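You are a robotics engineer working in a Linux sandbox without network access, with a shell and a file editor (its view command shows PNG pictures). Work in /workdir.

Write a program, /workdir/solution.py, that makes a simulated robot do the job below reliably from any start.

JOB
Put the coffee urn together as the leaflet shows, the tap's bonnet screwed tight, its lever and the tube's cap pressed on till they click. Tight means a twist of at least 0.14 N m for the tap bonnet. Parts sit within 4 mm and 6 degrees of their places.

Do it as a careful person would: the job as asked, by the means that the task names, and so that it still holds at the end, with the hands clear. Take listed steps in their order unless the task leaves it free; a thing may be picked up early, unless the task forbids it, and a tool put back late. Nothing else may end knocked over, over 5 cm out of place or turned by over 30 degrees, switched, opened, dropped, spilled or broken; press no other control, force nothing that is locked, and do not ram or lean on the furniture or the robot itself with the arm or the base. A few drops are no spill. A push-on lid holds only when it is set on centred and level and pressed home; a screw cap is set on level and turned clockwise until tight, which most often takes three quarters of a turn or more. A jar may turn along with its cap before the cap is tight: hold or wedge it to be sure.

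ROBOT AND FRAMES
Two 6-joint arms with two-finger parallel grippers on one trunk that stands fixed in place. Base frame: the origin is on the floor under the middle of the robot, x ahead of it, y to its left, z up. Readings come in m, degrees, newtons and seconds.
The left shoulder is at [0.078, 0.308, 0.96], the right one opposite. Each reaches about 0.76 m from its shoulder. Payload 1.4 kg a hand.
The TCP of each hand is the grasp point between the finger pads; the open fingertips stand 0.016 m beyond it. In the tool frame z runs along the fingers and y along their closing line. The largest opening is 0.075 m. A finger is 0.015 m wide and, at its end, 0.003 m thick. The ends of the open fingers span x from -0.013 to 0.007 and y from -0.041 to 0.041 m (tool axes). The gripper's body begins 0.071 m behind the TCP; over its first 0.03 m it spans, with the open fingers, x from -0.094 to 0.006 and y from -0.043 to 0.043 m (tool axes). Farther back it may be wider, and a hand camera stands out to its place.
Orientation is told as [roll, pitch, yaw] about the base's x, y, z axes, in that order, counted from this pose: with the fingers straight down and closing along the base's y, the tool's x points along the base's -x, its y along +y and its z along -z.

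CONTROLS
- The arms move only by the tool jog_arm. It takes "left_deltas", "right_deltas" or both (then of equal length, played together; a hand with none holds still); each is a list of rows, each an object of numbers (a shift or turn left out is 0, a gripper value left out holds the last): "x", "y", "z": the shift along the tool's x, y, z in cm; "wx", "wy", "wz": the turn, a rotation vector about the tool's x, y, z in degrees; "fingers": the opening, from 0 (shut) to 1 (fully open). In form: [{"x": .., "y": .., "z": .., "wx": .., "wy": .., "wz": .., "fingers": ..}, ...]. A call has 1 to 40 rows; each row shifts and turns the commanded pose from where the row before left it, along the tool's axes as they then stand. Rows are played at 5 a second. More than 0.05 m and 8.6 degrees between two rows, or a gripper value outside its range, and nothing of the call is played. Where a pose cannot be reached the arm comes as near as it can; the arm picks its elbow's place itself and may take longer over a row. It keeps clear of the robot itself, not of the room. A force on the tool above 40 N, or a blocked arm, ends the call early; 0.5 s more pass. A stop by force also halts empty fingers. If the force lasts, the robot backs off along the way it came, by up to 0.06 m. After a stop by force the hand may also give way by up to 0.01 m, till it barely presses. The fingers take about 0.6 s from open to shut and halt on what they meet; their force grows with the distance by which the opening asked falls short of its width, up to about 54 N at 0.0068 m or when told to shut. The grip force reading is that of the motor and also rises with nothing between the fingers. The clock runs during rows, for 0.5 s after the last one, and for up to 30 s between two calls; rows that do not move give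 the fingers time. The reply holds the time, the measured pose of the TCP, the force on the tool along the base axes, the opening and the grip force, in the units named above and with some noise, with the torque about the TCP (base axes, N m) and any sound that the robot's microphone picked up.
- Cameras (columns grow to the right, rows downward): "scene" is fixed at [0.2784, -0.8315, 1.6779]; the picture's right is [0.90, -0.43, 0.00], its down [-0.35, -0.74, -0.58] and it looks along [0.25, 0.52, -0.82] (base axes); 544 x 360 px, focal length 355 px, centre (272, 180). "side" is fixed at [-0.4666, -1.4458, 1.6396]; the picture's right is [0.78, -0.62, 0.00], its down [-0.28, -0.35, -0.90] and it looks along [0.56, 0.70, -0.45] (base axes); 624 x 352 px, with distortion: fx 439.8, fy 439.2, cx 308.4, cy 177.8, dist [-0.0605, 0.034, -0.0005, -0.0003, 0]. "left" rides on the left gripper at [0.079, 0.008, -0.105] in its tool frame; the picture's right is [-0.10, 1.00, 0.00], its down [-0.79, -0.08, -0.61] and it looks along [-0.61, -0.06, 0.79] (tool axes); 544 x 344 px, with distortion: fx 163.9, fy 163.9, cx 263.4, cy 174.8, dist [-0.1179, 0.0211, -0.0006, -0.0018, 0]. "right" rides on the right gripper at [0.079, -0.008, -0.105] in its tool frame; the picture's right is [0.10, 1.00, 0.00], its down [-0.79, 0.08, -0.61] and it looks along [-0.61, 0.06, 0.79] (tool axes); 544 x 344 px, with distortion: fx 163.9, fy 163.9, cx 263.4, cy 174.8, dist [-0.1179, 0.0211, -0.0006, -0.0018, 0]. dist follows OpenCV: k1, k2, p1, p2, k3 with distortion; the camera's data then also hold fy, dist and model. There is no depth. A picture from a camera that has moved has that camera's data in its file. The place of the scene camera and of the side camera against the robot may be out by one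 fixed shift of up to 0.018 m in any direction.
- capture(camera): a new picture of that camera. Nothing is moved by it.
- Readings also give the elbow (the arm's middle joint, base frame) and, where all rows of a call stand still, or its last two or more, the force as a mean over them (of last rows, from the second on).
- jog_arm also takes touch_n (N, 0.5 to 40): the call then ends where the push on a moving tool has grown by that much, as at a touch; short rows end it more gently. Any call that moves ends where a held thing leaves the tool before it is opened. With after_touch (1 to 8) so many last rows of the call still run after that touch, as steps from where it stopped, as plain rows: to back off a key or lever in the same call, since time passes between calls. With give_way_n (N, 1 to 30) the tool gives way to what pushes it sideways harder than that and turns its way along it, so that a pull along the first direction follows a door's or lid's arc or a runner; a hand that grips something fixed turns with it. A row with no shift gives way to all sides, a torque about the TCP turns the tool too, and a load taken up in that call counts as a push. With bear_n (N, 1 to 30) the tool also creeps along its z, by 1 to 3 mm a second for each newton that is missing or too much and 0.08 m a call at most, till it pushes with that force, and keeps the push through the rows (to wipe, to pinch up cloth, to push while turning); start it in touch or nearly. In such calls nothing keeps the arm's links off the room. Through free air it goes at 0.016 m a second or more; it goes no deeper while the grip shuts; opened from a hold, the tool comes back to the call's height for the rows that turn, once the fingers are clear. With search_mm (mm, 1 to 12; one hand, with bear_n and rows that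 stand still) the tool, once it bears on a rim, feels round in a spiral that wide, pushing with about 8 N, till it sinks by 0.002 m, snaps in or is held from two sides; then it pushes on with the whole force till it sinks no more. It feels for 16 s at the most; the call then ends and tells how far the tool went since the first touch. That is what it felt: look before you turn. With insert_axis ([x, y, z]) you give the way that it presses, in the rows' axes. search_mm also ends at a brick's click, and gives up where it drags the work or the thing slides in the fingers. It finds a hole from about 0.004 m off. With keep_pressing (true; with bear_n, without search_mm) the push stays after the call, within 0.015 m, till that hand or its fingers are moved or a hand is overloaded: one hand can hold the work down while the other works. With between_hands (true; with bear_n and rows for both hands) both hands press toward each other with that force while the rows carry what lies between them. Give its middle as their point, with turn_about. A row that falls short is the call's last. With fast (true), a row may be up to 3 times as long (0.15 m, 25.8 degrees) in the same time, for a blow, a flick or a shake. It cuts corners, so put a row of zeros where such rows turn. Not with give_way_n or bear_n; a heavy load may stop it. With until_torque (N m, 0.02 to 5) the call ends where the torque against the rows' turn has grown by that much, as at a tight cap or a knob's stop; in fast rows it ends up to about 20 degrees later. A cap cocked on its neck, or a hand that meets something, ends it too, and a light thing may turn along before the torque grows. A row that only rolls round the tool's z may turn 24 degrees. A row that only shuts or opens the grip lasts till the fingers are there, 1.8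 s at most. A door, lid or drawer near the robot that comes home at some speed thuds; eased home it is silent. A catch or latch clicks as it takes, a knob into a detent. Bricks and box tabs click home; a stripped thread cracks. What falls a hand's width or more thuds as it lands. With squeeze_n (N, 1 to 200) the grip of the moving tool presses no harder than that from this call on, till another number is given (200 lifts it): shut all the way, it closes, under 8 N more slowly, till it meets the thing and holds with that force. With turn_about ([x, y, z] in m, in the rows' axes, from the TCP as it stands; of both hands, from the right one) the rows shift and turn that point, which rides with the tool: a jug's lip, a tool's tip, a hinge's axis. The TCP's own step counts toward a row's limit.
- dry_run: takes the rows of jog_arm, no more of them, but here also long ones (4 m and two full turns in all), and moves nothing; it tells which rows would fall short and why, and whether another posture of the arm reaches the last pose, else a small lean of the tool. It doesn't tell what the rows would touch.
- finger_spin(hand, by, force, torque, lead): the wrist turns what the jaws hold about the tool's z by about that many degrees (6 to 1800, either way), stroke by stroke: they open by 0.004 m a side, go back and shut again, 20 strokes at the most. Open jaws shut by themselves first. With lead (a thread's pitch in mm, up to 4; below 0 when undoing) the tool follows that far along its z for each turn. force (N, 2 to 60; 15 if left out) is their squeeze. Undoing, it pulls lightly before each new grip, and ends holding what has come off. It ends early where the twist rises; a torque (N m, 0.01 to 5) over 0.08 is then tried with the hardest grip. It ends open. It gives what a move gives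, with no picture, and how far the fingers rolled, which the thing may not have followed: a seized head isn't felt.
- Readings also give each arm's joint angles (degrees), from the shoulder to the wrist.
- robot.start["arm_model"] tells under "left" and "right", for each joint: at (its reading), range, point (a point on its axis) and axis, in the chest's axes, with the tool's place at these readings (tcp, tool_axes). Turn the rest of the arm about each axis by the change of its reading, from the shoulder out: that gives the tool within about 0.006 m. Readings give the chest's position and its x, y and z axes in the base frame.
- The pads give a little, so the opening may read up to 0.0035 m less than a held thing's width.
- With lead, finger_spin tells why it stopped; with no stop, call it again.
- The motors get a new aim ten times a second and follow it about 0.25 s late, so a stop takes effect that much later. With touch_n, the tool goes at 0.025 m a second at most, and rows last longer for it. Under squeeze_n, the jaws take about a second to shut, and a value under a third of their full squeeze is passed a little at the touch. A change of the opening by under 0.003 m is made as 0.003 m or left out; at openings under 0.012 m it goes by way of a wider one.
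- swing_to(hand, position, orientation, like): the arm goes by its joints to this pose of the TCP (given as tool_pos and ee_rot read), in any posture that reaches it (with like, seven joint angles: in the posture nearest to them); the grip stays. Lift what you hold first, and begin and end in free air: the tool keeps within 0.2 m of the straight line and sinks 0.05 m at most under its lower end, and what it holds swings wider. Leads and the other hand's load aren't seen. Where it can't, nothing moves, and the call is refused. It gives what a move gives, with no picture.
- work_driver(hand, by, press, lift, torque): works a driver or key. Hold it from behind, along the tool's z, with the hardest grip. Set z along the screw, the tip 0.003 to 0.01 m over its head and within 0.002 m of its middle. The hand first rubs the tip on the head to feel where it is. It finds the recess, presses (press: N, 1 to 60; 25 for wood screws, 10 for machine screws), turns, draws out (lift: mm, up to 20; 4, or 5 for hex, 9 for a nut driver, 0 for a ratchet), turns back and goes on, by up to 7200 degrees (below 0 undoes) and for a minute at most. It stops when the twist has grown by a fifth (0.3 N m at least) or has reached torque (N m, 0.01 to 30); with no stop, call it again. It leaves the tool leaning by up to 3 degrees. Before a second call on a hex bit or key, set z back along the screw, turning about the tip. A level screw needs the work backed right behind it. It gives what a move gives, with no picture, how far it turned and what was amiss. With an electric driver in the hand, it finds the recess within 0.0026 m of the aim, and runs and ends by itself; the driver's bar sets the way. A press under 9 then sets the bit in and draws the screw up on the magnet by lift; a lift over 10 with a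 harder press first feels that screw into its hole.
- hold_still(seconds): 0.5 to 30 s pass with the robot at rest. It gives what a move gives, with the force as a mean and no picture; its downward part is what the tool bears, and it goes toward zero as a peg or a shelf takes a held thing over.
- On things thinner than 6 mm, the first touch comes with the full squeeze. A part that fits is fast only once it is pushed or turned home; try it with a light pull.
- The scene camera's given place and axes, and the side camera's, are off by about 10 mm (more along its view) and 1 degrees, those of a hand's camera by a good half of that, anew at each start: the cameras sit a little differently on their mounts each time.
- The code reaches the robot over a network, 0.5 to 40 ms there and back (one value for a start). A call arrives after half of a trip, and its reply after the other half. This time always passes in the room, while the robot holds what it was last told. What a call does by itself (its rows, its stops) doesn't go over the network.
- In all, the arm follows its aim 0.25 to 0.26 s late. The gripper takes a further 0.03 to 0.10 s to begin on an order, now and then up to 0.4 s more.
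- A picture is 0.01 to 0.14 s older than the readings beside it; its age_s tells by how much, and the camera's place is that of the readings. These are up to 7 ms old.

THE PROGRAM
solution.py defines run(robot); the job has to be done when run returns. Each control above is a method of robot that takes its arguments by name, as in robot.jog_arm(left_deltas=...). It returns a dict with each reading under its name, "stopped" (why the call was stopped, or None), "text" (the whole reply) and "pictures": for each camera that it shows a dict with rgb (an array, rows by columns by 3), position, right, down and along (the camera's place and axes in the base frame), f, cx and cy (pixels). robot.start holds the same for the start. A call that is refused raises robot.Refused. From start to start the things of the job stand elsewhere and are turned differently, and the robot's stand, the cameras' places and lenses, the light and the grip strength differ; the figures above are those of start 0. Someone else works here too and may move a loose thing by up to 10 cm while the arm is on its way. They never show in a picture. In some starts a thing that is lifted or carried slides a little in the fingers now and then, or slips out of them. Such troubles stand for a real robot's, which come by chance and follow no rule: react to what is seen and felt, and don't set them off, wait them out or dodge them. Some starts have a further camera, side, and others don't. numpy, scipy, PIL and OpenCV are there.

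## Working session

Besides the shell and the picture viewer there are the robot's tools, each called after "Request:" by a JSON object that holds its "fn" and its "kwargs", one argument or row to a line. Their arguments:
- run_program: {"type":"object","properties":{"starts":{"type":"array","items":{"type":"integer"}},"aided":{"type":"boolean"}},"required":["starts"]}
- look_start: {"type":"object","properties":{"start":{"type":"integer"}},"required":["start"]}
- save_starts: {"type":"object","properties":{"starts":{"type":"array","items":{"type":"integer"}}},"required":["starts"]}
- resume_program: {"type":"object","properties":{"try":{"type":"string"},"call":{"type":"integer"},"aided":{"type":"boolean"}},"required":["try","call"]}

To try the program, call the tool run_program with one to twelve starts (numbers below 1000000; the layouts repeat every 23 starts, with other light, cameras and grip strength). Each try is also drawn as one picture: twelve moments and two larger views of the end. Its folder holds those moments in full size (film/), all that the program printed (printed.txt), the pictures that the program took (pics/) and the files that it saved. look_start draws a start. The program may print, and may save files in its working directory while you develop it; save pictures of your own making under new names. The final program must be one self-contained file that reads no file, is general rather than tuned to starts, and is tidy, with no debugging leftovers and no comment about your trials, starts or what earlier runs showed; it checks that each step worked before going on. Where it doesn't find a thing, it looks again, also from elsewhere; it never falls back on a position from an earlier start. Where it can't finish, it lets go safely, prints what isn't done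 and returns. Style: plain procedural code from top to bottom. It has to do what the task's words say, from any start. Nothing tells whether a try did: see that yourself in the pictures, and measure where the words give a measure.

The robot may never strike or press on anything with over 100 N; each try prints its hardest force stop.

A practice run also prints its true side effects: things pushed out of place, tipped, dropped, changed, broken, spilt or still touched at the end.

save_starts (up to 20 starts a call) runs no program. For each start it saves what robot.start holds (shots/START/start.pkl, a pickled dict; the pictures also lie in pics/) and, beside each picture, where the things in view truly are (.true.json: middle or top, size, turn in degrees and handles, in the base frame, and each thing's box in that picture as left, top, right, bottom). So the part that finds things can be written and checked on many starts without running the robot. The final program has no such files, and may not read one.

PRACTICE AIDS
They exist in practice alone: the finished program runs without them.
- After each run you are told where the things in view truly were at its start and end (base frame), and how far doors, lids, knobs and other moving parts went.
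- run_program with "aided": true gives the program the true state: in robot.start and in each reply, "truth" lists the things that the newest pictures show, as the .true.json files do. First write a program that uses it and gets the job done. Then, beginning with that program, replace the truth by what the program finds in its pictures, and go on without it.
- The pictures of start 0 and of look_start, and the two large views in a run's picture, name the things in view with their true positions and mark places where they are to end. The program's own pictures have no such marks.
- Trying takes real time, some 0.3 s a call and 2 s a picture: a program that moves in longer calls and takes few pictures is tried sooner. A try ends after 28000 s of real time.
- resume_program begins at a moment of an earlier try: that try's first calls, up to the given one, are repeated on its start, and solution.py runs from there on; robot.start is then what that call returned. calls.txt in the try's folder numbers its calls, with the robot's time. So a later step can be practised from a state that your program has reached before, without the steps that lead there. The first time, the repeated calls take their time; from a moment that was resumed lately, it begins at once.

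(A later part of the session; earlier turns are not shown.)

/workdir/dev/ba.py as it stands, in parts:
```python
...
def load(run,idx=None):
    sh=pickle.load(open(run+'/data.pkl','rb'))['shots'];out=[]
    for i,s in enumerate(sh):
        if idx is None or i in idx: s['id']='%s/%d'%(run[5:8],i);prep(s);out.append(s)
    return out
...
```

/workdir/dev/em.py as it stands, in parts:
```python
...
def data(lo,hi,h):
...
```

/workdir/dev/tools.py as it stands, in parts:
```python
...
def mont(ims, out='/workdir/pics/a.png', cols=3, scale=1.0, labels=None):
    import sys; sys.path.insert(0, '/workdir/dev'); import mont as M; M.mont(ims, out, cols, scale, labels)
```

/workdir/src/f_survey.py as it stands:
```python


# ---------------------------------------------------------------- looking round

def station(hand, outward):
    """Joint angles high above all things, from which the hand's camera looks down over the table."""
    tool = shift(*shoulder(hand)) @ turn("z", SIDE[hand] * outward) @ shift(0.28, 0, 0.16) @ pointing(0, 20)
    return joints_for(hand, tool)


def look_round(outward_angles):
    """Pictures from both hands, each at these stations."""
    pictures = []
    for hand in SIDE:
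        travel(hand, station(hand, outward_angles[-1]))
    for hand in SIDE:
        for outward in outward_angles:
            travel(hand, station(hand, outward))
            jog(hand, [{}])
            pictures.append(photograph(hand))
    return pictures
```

Request:
{"fn": "run_program", "kwargs": {
  "starts": [13,4,15,19,22,12],
  "aided": true
}}

```text
start 13: the program ran to its end; ended at 39 s after 37 calls; force stops 0; side effects: none; picture: runs/010_start13/film.png
truly, at the start (base frame, m): coffee urn middle [0.56, 0.549, 0.87], turned 145.0 degrees; tap plunger middle [0.076, 0.565, 0.789], turned -51.0 degrees; tap spring middle [0.11, 0.522, 0.77], turned -51.0 degrees; sight tube middle [0.183, 0.433, 0.831], turned -51.0 degrees; pump stem middle [0.368, 0.362, 0.835], turned 57.0 degrees; coffee basket middle [0.51, 0.196, 0.775], turned 129.0 degrees; spreader plate middle [0.684, 0.025, 0.748], turned 2.0 degrees; urn lid middle [0.344, 0.779, 0.764], turned 51.0 degrees; tap bonnet middle [0.185, 0.558, 0.749], turned -162.0 degrees; tap lever middle [0.147, 0.477, 0.788], turned -51.0 degrees; tube cap middle [0.259, 0.484, 0.752], turned -171.0 degrees; tap parts board middle [0.129, 0.499, 0.756], turned -51.0 degrees
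truly, at the end (base frame, m): coffee urn middle [0.56, 0.549, 0.87], turned 145.0 degrees; tap plunger middle [0.076, 0.565, 0.789], turned -51.0 degrees; tap spring middle [0.11, 0.522, 0.77], turned -51.0 degrees; sight tube middle [0.183, 0.433, 0.831], turned -51.0 degrees; pump stem middle [0.368, 0.362, 0.835], turned 57.0 degrees; coffee basket middle [0.51, 0.196, 0.775], turned 129.0 degrees; spreader plate middle [0.684, 0.025, 0.748], turned 2.0 degrees; urn lid middle [0.344, 0.779, 0.764], turned 51.0 degrees; tap bonnet middle [0.185, 0.558, 0.749], turned -162.0 degrees; tap lever middle [0.147, 0.477, 0.788], turned -51.0 degrees; tube cap middle [0.259, 0.484, 0.752], turned -171.0 degrees; tap parts board middle [0.129, 0.499, 0.756], turned -51.0 degrees

start 4: the program ran to its end; ended at 38 s after 36 calls; force stops 0; side effects: none; picture: runs/010_start4/film.png
truly, at the start (base frame, m): coffee urn middle [0.637, 0.149, 0.87], turned 96.0 degrees; tap plunger middle [0.397, 0.396, 0.789], turned -85.0 degrees; tap spring middle [0.401, 0.341, 0.77], turned -85.0 degrees; sight tube middle [0.411, 0.227, 0.831], turned -85.0 degrees; pump stem middle [0.427, -0.193, 0.835], turned -180.0 degrees; coffee basket middle [0.612, -0.1, 0.775], turned -98.0 degrees; spreader plate middle [0.588, -0.328, 0.748], turned 59.0 degrees; urn lid middle [0.604, 0.41, 0.764], turned -91.0 degrees; tap bonnet middle [0.425, 0.537, 0.749], turned -2.0 degrees; tap lever middle [0.406, 0.284, 0.788], turned -85.0 degrees; tube cap middle [0.475, -0.051, 0.752], turned 126.0 degrees; tap parts board middle [0.404, 0.312, 0.756], turned -85.0 degrees
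truly, at the end (base frame, m): coffee urn middle [0.637, 0.149, 0.87], turned 96.0 degrees; tap plunger middle [0.397, 0.396, 0.789], turned -85.0 degrees; tap spring middle [0.401, 0.341, 0.77], turned -85.0 degrees; sight tube middle [0.411, 0.227, 0.831], turned -85.0 degrees; pump stem middle [0.427, -0.193, 0.835], turned -180.0 degrees; coffee basket middle [0.612, -0.1, 0.775], turned -98.0 degrees; spreader plate middle [0.588, -0.328, 0.748], turned 59.0 degrees; urn lid middle [0.604, 0.41, 0.764], turned -91.0 degrees; tap bonnet middle [0.425, 0.537, 0.749], turned -2.0 degrees; tap lever middle [0.406, 0.284, 0.788], turned -85.0 degrees; tube cap middle [0.475, -0.051, 0.752], turned 126.0 degrees; tap parts board middle [0.404, 0.312, 0.756], turned -85.0 degrees

start 15: the program ran to its end; ended at 35 s after 32 calls; force stops 0; side effects: none; picture: runs/010_start15/film.png
truly, at the start (base frame, m): coffee urn middle [0.702, -0.042, 0.87], turned 92.0 degrees; tap plunger middle [0.45, 0.307, 0.789], turned -59.0 degrees; tap spring middle [0.478, 0.26, 0.77], turned -59.0 degrees; sight tube middle [0.537, 0.161, 0.831], turned -59.0 degrees; pump stem middle [0.475, -0.316, 0.835], turned 147.0 degrees; coffee basket middle [0.693, -0.329, 0.775], turned 67.0 degrees; spreader plate middle [0.55, -0.522, 0.748], turned 93.0 degrees; urn lid middle [0.749, 0.234, 0.764], turned 107.0 degrees; tap bonnet middle [0.491, -0.118, 0.749], turned 111.0 degrees; tap lever middle [0.508, 0.21, 0.788], turned -59.0 degrees; tube cap middle [0.5, -0.04, 0.752], turned -57.0 degrees; tap parts board middle [0.493, 0.234, 0.756], turned -59.0 degrees
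truly, at the end (base frame, m): coffee urn middle [0.702, -0.042, 0.87], turned 92.0 degrees; tap plunger middle [0.45, 0.307, 0.789], turned -59.0 degrees; tap spring middle [0.478, 0.26, 0.77], turned -59.0 degrees; sight tube middle [0.537, 0.161, 0.831], turned -59.0 degrees; pump stem middle [0.475, -0.316, 0.835], turned 147.0 degrees; coffee basket middle [0.693, -0.329, 0.775], turned 67.0 degrees; spreader plate middle [0.55, -0.522, 0.748], turned 93.0 degrees; urn lid middle [0.749, 0.234, 0.764], turned 107.0 degrees; tap bonnet middle [0.491, -0.118, 0.749], turned 111.0 degrees; tap lever middle [0.508, 0.21, 0.788], turned -59.0 degrees; tube cap middle [0.5, -0.04, 0.752], turned -57.0 degrees

start 19: the program ran to its end; ended at 34 s after 30 calls; force stops 0; side effects: none; picture: runs/010_start19/film.png
truly, at the start (base frame, m): coffee urn middle [0.765, 0.002, 0.87], turned -176.0 degrees; tap plunger middle [0.475, 0.34, 0.789], turned -97.0 degrees; tap spring middle [0.468, 0.286, 0.77], turned -97.0 degrees; sight tube middle [0.453, 0.172, 0.831], turned -97.0 degrees; pump stem middle [0.521, -0.102, 0.835], turned 3.0 degrees; coffee basket middle [0.749, -0.237, 0.775], turned 179.0 degrees; spreader plate middle [0.543, -0.531, 0.748], turned 61.0 degrees; urn lid middle [0.676, 0.377, 0.764], turned -72.0 degrees; tap bonnet middle [0.489, 0.07, 0.749], turned -41.0 degrees; tap lever middle [0.461, 0.228, 0.788], turned -97.0 degrees; tube cap middle [0.443, -0.187, 0.752], turned -153.0 degrees; tap parts board middle [0.464, 0.256, 0.756], turned -97.0 degrees
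truly, at the end (base frame, m): coffee urn middle [0.765, 0.002, 0.87], turned -176.0 degrees; tap plunger middle [0.475, 0.34, 0.789], turned -97.0 degrees; tap spring middle [0.468, 0.286, 0.77], turned -97.0 degrees; sight tube middle [0.453, 0.172, 0.831], turned -97.0 degrees; pump stem middle [0.521, -0.102, 0.835], turned 3.0 degrees; coffee basket middle [0.749, -0.237, 0.775], turned 179.0 degrees; spreader plate middle [0.543, -0.531, 0.748], turned 61.0 degrees; urn lid middle [0.676, 0.377, 0.764], turned -72.0 degrees; tap bonnet middle [0.489, 0.07, 0.749], turned -41.0 degrees; tap lever middle [0.461, 0.228, 0.788], turned -97.0 degrees; tube cap middle [0.443, -0.187, 0.752], turned -153.0 degrees

start 22: the program ran to its end; ended at 40 s after 35 calls; force stops 0; side effects: none; picture: runs/010_start22/film.png
truly, at the start (base frame, m): coffee urn middle [0.608, -0.077, 0.87], turned -82.0 degrees; tap plunger middle [0.428, 0.298, 0.789], turned -102.0 degrees; tap spring middle [0.416, 0.244, 0.77], turned -102.0 degrees; sight tube middle [0.393, 0.132, 0.831], turned -102.0 degrees; pump stem middle [0.324, -0.366, 0.835], turned 87.0 degrees; coffee basket middle [0.597, -0.332, 0.775], turned 2.0 degrees; spreader plate middle [0.465, -0.603, 0.748], turned 36.0 degrees; urn lid middle [0.798, 0.216, 0.764], turned -21.0 degrees; tap bonnet middle [0.373, -0.237, 0.749], turned 171.0 degrees; tap lever middle [0.404, 0.187, 0.788], turned -102.0 degrees; tube cap middle [0.479, -0.316, 0.752], turned 73.0 degrees; tap parts board middle [0.41, 0.215, 0.756], turned -102.0 degrees
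truly, at the end (base frame, m): coffee urn middle [0.608, -0.077, 0.87], turned -82.0 degrees; tap plunger middle [0.428, 0.298, 0.789], turned -102.0 degrees; tap spring middle [0.416, 0.244, 0.77], turned -102.0 degrees; sight tube middle [0.393, 0.132, 0.831], turned -102.0 degrees; pump stem middle [0.324, -0.366, 0.835], turned 87.0 degrees; coffee basket middle [0.597, -0.332, 0.775], turned 2.0 degrees; spreader plate middle [0.465, -0.603, 0.748], turned 36.0 degrees; urn lid middle [0.798, 0.216, 0.764], turned -21.0 degrees; tap bonnet middle [0.373, -0.237, 0.749], turned 171.0 degrees; tap lever middle [0.404, 0.187, 0.788], turned -102.0 degrees; tube cap middle [0.479, -0.316, 0.752], turned 73.0 degrees

start 12: the program ran to its end; ended at 40 s after 35 calls; force stops 0; side effects: none; picture: runs/010_start12/film.png
truly, at the start (base frame, m): coffee urn middle [0.709, 0.136, 0.87], turned -48.0 degrees; tap plunger middle [0.445, 0.34, 0.789], turned -82.0 degrees; tap spring middle [0.453, 0.285, 0.77], turned -82.0 degrees; sight tube middle [0.468, 0.171, 0.831], turned -82.0 degrees; pump stem middle [0.481, -0.019, 0.835], turned -73.0 degrees; coffee basket middle [0.694, -0.201, 0.775], turned -100.0 degrees; spreader plate middle [0.516, -0.3, 0.748], turned -161.0 degrees; urn lid middle [0.715, 0.538, 0.764], turned -178.0 degrees; tap bonnet middle [0.484, 0.498, 0.749], turned 107.0 degrees; tap lever middle [0.46, 0.228, 0.788], turned -82.0 degrees; tube cap middle [0.463, -0.148, 0.752], turned -161.0 degrees; tap parts board middle [0.456, 0.255, 0.756], turned -82.0 degrees
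truly, at the end (base frame, m): coffee urn middle [0.709, 0.136, 0.87], turned -48.0 degrees; tap plunger middle [0.445, 0.34, 0.789], turned -82.0 degrees; tap spring middle [0.453, 0.285, 0.77], turned -82.0 degrees; sight tube middle [0.468, 0.171, 0.831], turned -82.0 degrees; pump stem middle [0.481, -0.019, 0.835], turned -73.0 degrees; coffee basket middle [0.694, -0.201, 0.775], turned -100.0 degrees; spreader plate middle [0.516, -0.3, 0.748], turned -161.0 degrees; urn lid middle [0.715, 0.538, 0.764], turned -178.0 degrees; tap bonnet middle [0.484, 0.498, 0.749], turned 107.0 degrees; tap lever middle [0.46, 0.228, 0.788], turned -82.0 degrees; tube cap middle [0.463, -0.148, 0.752], turned -161.0 degrees
```

```bash
cd /workdir; sed -i 's/shift(0.28, 0, 0.16) @ pointing(0, 20)/shift(0.29, 0, 0.15) @ pointing(0, 24)/' src/f_survey.py; python3 - <<'E'
import pickle,sys;sys.path.insert(0,'dev');from mont import mont
ims=[]
for s in (13,19):
    ims+=[p['rgb'] for p in pickle.load(open(f'runs/010_start{s}/data.pkl','rb'))['shots'][:6]]
mont(ims,'pics/a.png',3)
E
```

```text
(no output)
```

View /workdir/pics/a.png

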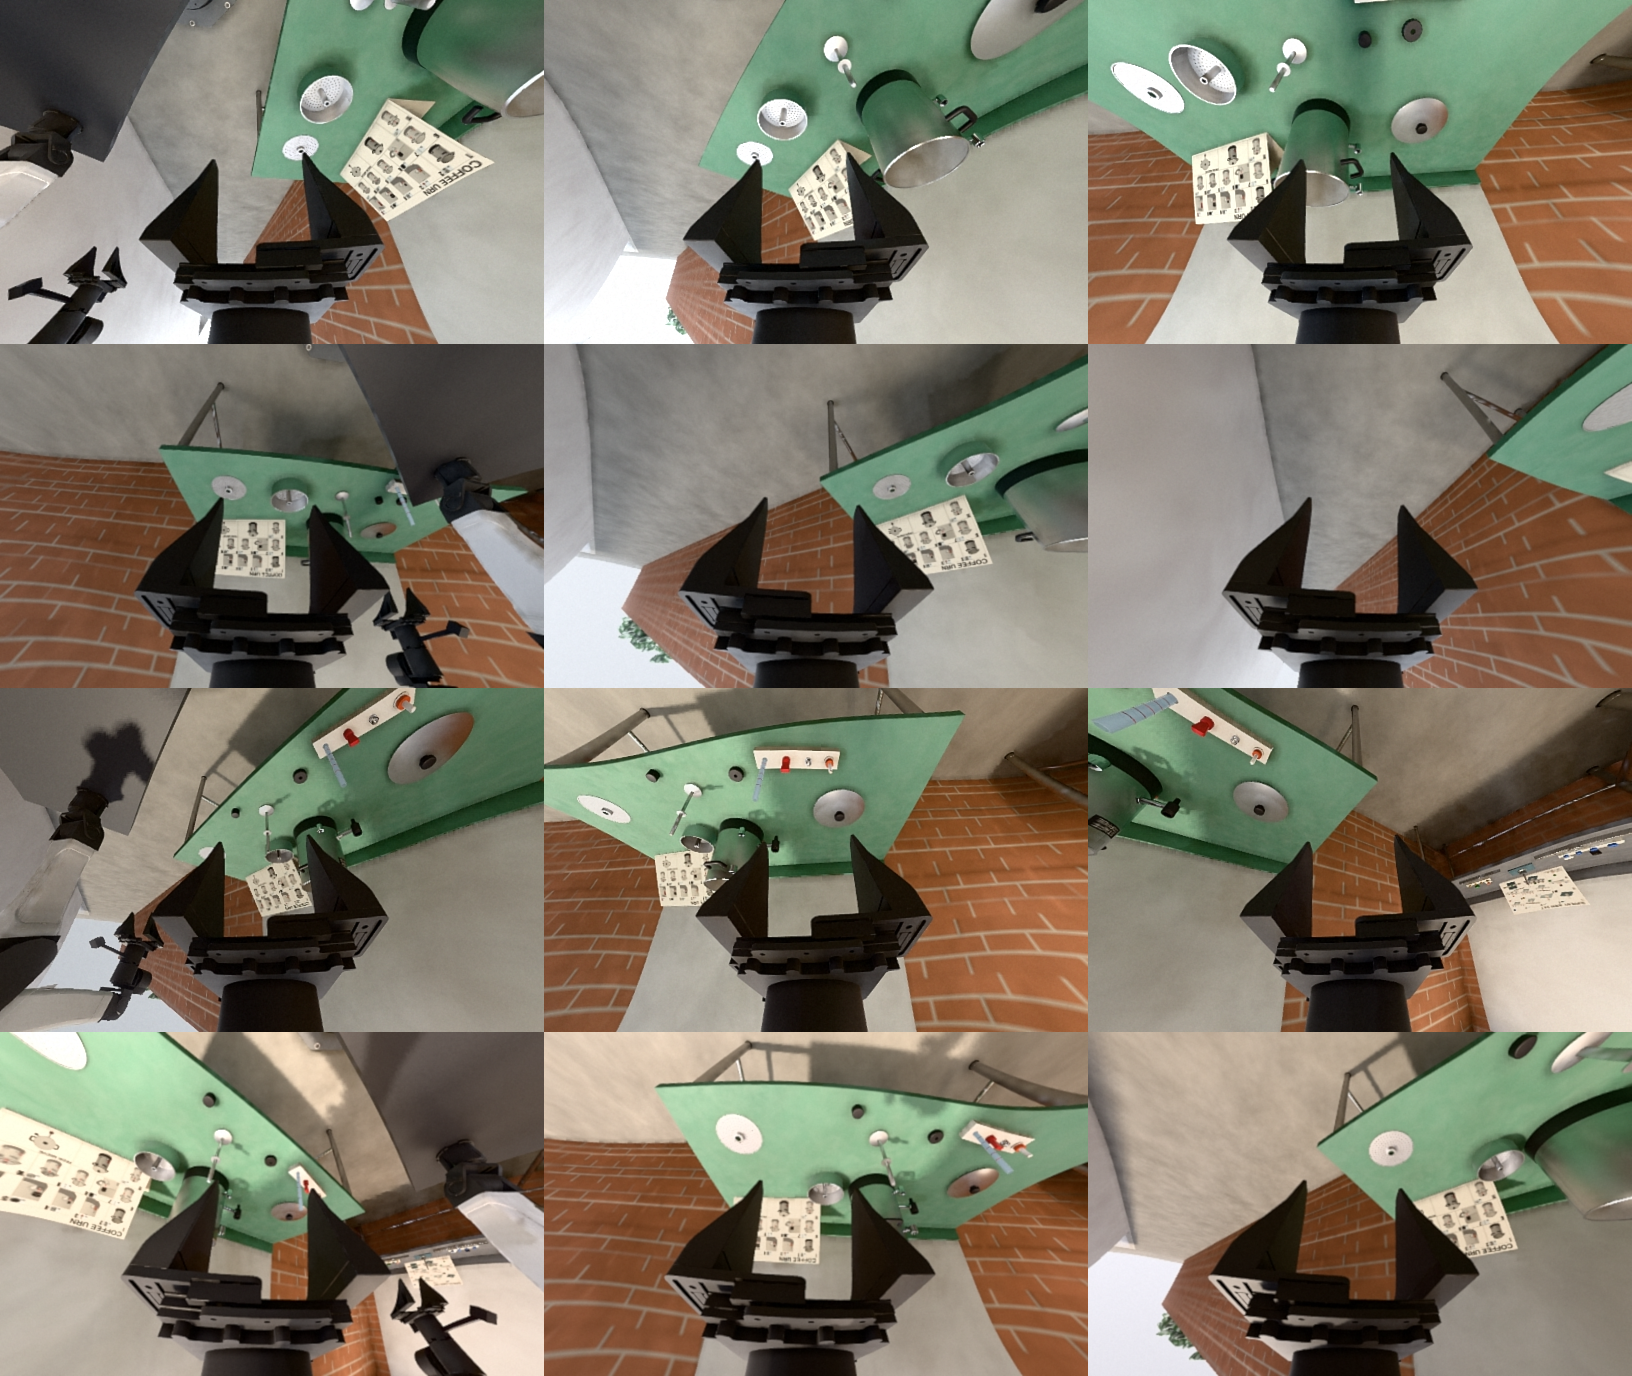

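```bash
cd /workdir; ls; ls runs src dev; wc -l src/*.py dev/*.py; cat src/a_geometry.py src/b_shapes.py
```

```text
dev
k0.py
pics
runs
shots
solution.py
src
start0
tab.py
dev:
__pycache__
ba.py
cam.py
dv.py
em.py
fing.py
intr.py
kin.py
lay.py
load.py
load0.py
mont.py
nomodel.py
sba.pkl
sba.py
sba2.py
shapes.py
t1.py
t2.py
tools.py
vis.py
zoom.py

runs:
003_start15
004_start0
005_start21
006_start21
007_start10
008_start21
008_start5
009_start21
010_start12
010_start13
010_start15
010_start19
010_start22
010_start4

src:
a_geometry.py
b_shapes.py
c_state.py
d_vision.py
d_vision2.py
e_motion.py
f_survey.py
  141 src/a_geometry.py
   50 src/b_shapes.py
  202 src/c_state.py
  236 src/d_vision.py
   14 src/d_vision2.py
  194 src/e_motion.py
   21 src/f_survey.py
   65 dev/ba.py
   25 dev/cam.py
   83 dev/dv.py
   43 dev/em.py
   14 dev/fing.py
   25 dev/intr.py
   68 dev/kin.py
   27 dev/lay.py
    3 dev/load.py
    2 dev/load0.py
   17 dev/mont.py
    4 dev/nomodel.py
   46 dev/sba.py
   12 dev/sba2.py
   33 dev/shapes.py
   12 dev/t1.py
    6 dev/t2.py
   74 dev/tools.py
  114 dev/vis.py
   28 dev/zoom.py
 1559 total
"""Put the coffee urn together as the leaflet shows.

Poses are 4 x 4 matrices in the base frame (m), angles are in degrees, and the shapes of the things are given in mm.
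"""
import cv2
import numpy as np
from scipy.spatial.transform import Rotation

TABLE = 0.74
SIDE = {"left": 1, "right": -1}
OTHER = {"left": "right", "right": "left"}
UP = np.array([0.0, 0.0, 1.0])
OPEN = 0.075
RANDOM = np.random.default_rng(1)


# ---------------------------------------------------------------- poses

def shift(x=0.0, y=0.0, z=0.0):
    x, y, z = np.broadcast_arrays(x, y, z)
    pose = np.tile(np.eye(4), x.shape + (1, 1))
    pose[..., 0, 3], pose[..., 1, 3], pose[..., 2, 3] = x, y, z
    return pose


def turn(axis, degrees):
    angle = np.radians(degrees)
    i, j = {"x": (1, 2), "y": (2, 0), "z": (0, 1)}[axis]
    pose = np.tile(np.eye(4), np.shape(angle) + (1, 1))
    pose[..., i, i] = pose[..., j, j] = np.cos(angle)
    pose[..., j, i], pose[..., i, j] = np.sin(angle), -np.sin(angle)
    return pose


def nudge(six):
    """The pose made of a shift (m) and a rotation vector (radians)."""
    pose = shift(six[..., 0], six[..., 1], six[..., 2])
    pose[..., :3, :3] = Rotation.from_rotvec(six[..., 3:]).as_matrix()
    return pose


def apart(a, b):
    """The shift and the rotation vector, in the axes of a, that lead from a to b."""
    step = inverse(a) @ b
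    return np.concatenate([step[..., :3, 3], Rotation.from_matrix(step[..., :3, :3]).as_rotvec()], -1)


def inverse(pose):
    back = np.tile(np.eye(4), pose.shape[:-2] + (1, 1))
    back[..., :3, :3] = np.swapaxes(pose[..., :3, :3], -1, -2)
    back[..., :3, 3:] = -back[..., :3, :3] @ pose[..., :3, 3:]
    return back


def carry(pose, points):
    return points @ np.swapaxes(pose[..., :3, :3], -1, -2) + pose[..., None, :3, 3]


def length(v):
    return np.linalg.norm(v, axis=-1)


def unit(v):
    return v / (length(v)[..., None] + 1e-12)


def bearing(v):
    return np.degrees(np.arctan2(v[..., 1], v[..., 0]))


def wrap(degrees):
    return (degrees + 180) % 360 - 180


def standing(x, y, yaw=0.0, z=TABLE):
    return shift(x, y, z) @ turn("z", yaw)


def pointing(heading, pitch=0.0, roll=0.0):
    """Tool axes: the camera looks toward the heading, and the fingers lean that way from straight down by the pitch."""
    return turn("z", heading) @ turn("y", 180 - np.asarray(pitch)) @ turn("z", roll)


# ---------------------------------------------------------------- arms

LOW = np.array([-148.0, -88.0, 22.0, -88.0, 2.0, -118.0])
HIGH = np.array([173.0, 118.0, 175.0, 88.0, 178.0, 118.0])
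UPPER_ARM, FOREARM, WRIST = 0.264, (0.245, 0.06), 0.074
WRIST_TO_TOOL = turn("y", 180) @ shift(0.044, 0, 0.1663)


def shoulder(hand):
    return np.array([0.06, 0.3 * SIDE[hand], 0.96])


def links(hand, q):
    """The poses of upper arm, forearm, wrist and tool for joint angles q (one set or many)."""
    s, q = SIDE[hand], np.moveaxis(np.asarray(q, float), -1, 0)
    upper = shift(*shoulder(hand)) @ turn("z", -s * q[0]) @ shift(0.02) @ turn("y", q[1])
    fore = upper @ shift(z=UPPER_ARM) @ turn("y", q[2] - 90)
    wrist = fore @ shift(FOREARM[0], 0, FOREARM[1]) @ turn("y", q[3] - 90) @ shift(z=-WRIST)
    return upper, fore, wrist, wrist @ turn("x", s * (q[4] - 90)) @ turn("z", s * q[5]) @ WRIST_TO_TOOL


def joints_for(hand, tool):
    """The joint angles at which the tool reads this pose (one or many); nan where it is too far."""
    s, flange = SIDE[hand], tool @ inverse(WRIST_TO_TOOL)
    centre = flange[..., :3, 3] - shoulder(hand)
    m = turn("z", -bearing(centre)) @ flange
    pitch = np.arctan2(m[..., 0, 2], m[..., 2, 2])
    out, up = length(centre[..., :2]) - 0.02 + WRIST * np.sin(pitch), centre[..., 2] + WRIST * np.cos(pitch)
    fore = np.hypot(*FOREARM)
    cosine = (out ** 2 + up ** 2 - UPPER_ARM ** 2 - fore ** 2) / (2 * UPPER_ARM * fore)
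    bend = np.arccos(np.where(np.abs(cosine) <= 1, cosine, np.nan))
    lift = np.arctan2(out, up) - np.arctan2(fore * np.sin(bend), UPPER_ARM + fore * np.cos(bend))
    elbow = bend + np.arctan2(FOREARM[1], FOREARM[0])
    return np.degrees(np.stack([-s * np.radians(bearing(centre)), lift, elbow, pitch + np.pi - lift - elbow,
                                np.pi / 2 - s * np.arcsin(np.clip(m[..., 1, 2], -1, 1)),
                                s * np.arctan2(m[..., 1, 0], m[..., 1, 1])], -1))


def slack(q):
    """Degrees left to the nearest joint limit."""
    return np.nan_to_num(np.minimum(q - LOW, HIGH - q).min(-1), nan=-99.0)


def hand_balls(width):
    """Balls (x, y, z, radius in the tool's axes) that make up the fingers, the gripper and the camera."""
    balls = [(79, 0, -108, 25), (45, 0, -124, 11), (20, 0, -124, 11), (-44, 0, -118, 32), (-44, 0, -148, 32)]
    balls += [(x, y, -84, 17) for x in (-78, -55, -32, -10) for y in (-28, 0, 28)] + [(-4, y, -68, 10) for y in (-36, -18, 0, 18, 36)]
    for z in (14.5, 8, 1, -7, -17, -29, -42, -55):
        half = 1.5 + 0.15 * (14.5 - z)
        back, front = np.interp(z, [-60, -4, 16], [-65, -13, -5]), np.interp(z, [-4, 16], [7, 4])
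        balls += [(x, s * (500 * width + half), z, half) for x in np.linspace(back + half, front - half, 3) for s in (-1, 1)]
    return np.array(balls) / 1000


ARM_BALLS = [np.array(b) / 1000 for b in (
    [(0, 0, z, 48) for z in (0, 66, 132, 198, 264)],
    [(x, 0, 60, 40) for x in (45, 95, 145, 195, 245)],
    [(0, 0, 0, 36), (30, 0, 0, 36), (62, 0, 0, 35), (45, 0, 45, 35)])]


# ---------------------------------------------------------------- the things

# How the inside of an edge looks against its outside: weights on the step in red, green and blue going outward.
DARK, PALE, GREY, RED, BLUE, ANY = range(6)
CUES = np.array([[1 / 3, 1 / 3, 1 / 3], [-0.7, 0, 0], [-0.8, 1.3, -0.5], [-0.8, 0.8, 0], [0, 1.5, -1.5], [0, 0, 0]], np.float32)


def tube(radius, z0, z1, bore=0.0, at=np.eye(4), **edges):
    """A round solid. Its edges that show: sides, top and bottom (against the background), lip (all the top), collar, hole."""
    return dict(at=at @ shift(z=(z0 + z1) / 2000), size=np.array([radius, radius, (z1 - z0) / 2, radius, bore or -999]) / 1000, edges=edges)


def block(half_x, half_y, z0, z1, at=np.eye(4), **edges):
    """A square solid. Its edges that show: sides and top (against the background), lip (all the top)."""
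    return dict(at=at @ shift(z=(z0 + z1) / 2000), size=np.array([half_x, half_y, (z1 - z0) / 2, 9999, -999]) / 1000, edges=edges)


def all_round(cue):
    return dict(sides=cue, top=cue, bottom=cue)


URN, BOARD, PLUNGER, SPRING, BONNET, LEVER = "coffee urn", "tap parts board", "tap plunger", "tap spring", "tap bonnet", "tap lever"
GLASS, CAP, STEM, BASKET, SPREADER, LID = "sight tube", "tube cap", "pump stem", "coffee basket", "spreader plate", "urn lid"
LEAFLET = "leaflet"
TAP, GAUGE = shift(0.165), shift(0.0705, 0.1)
ALONG_X, ALONG_Y = turn("y", 90), turn("x", -90)
URN_BODY = [tube(91.7, 257, 260.8, 86, lip=ANY), tube(88, 53, 257, 86), tube(93.4, 0, 53, sides=DARK, bottom=DARK, collar=DARK)]
SHAPES = {
    URN: URN_BODY + [tube(15.3, 73, 114, 11, at=TAP, sides=DARK, top=DARK), tube(6.5, 46.4, 66, at=TAP, sides=DARK, bottom=DARK),
                     tube(11, 66, 76, at=TAP), tube(8, 86, 152, at=shift(z=0.085) @ ALONG_X),
                     tube(11, 222, 247, 7, at=GAUGE), tube(11, 70, 97, 7, at=GAUGE)]
    + [tube(5.3, -27, 27, at=shift(0, s * 0.123, 0.215) @ ALONG_X, sides=DARK) for s in (-1, 1)]
    + [tube(5.3, -18, 18, at=shift(x, s * 0.103, 0.215) @ ALONG_Y, sides=DARK) for s in (-1, 1) for x in (-0.031, 0.031)],
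    BOARD: [block(110, 25, 0, 22.2, lip=PALE)],
    PLUNGER: [tube(9.9, 7, 18.7, **all_round(RED)), tube(8, 0, 7), tube(4.6, 18.7, 53.5, sides=ANY, top=ANY)],
    SPRING: [tube(7.8, 0, 16, 5.5, **all_round(DARK))],
    LEVER: [tube(9.7, 0, 15.4, sides=RED, bottom=RED), block(9.4, 4.3, 15.4, 52, sides=RED, top=RED)],
    GLASS: [tube(6, 0, 175, sides=BLUE, top=BLUE)],
    BONNET: [tube(20.5, 0, 17.7, **all_round(DARK))],
    CAP: [tube(14.6, 0, 24, **all_round(DARK))],
    STEM: [tube(27.4, 0, 10.2, lip=PALE), tube(4.9, 10.2, 190, sides=GREY, top=GREY), tube(13, 110, 112.6, lip=GREY)],
    BASKET: [tube(70.6, 30, 62.7, 66, lip=GREY), tube(67, 0, 30, 62), tube(62, 0, 3), tube(8, 3, 70.5, 5.2, hole=DARK)],
    SPREADER: [tube(71.6, 0, 3.8, lip=PALE), tube(14, 3.8, 16, 9.2, hole=DARK)],
    LID: [tube(94.3, 0, 11.6, lip=GREY), tube(60, 11.6, 20), tube(30, 20, 25), tube(9, 25, 33.4), tube(16.9, 33.4, 48, **all_round(DARK))],
    LEAFLET: [block(210, 141, -3, 0, at=shift(0, -0.048, 0.133) @ turn("x", 70), lip=PALE), block(210, 48, 0, 250, at=shift(0, 0.048))],
}
ON_BOARD = {PLUNGER: shift(-0.085, 0, 0.022), SPRING: shift(-0.03, 0, 0.022), LEVER: shift(0.028, 0, 0.022), GLASS: shift(0.085, 0, 0.004)}
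SURROUNDINGS = [block(3000, 3000, -500, 0, at=shift(z=TABLE)), block(170, 400, -500, 0, at=shift(0, 0, 0.91))]
```

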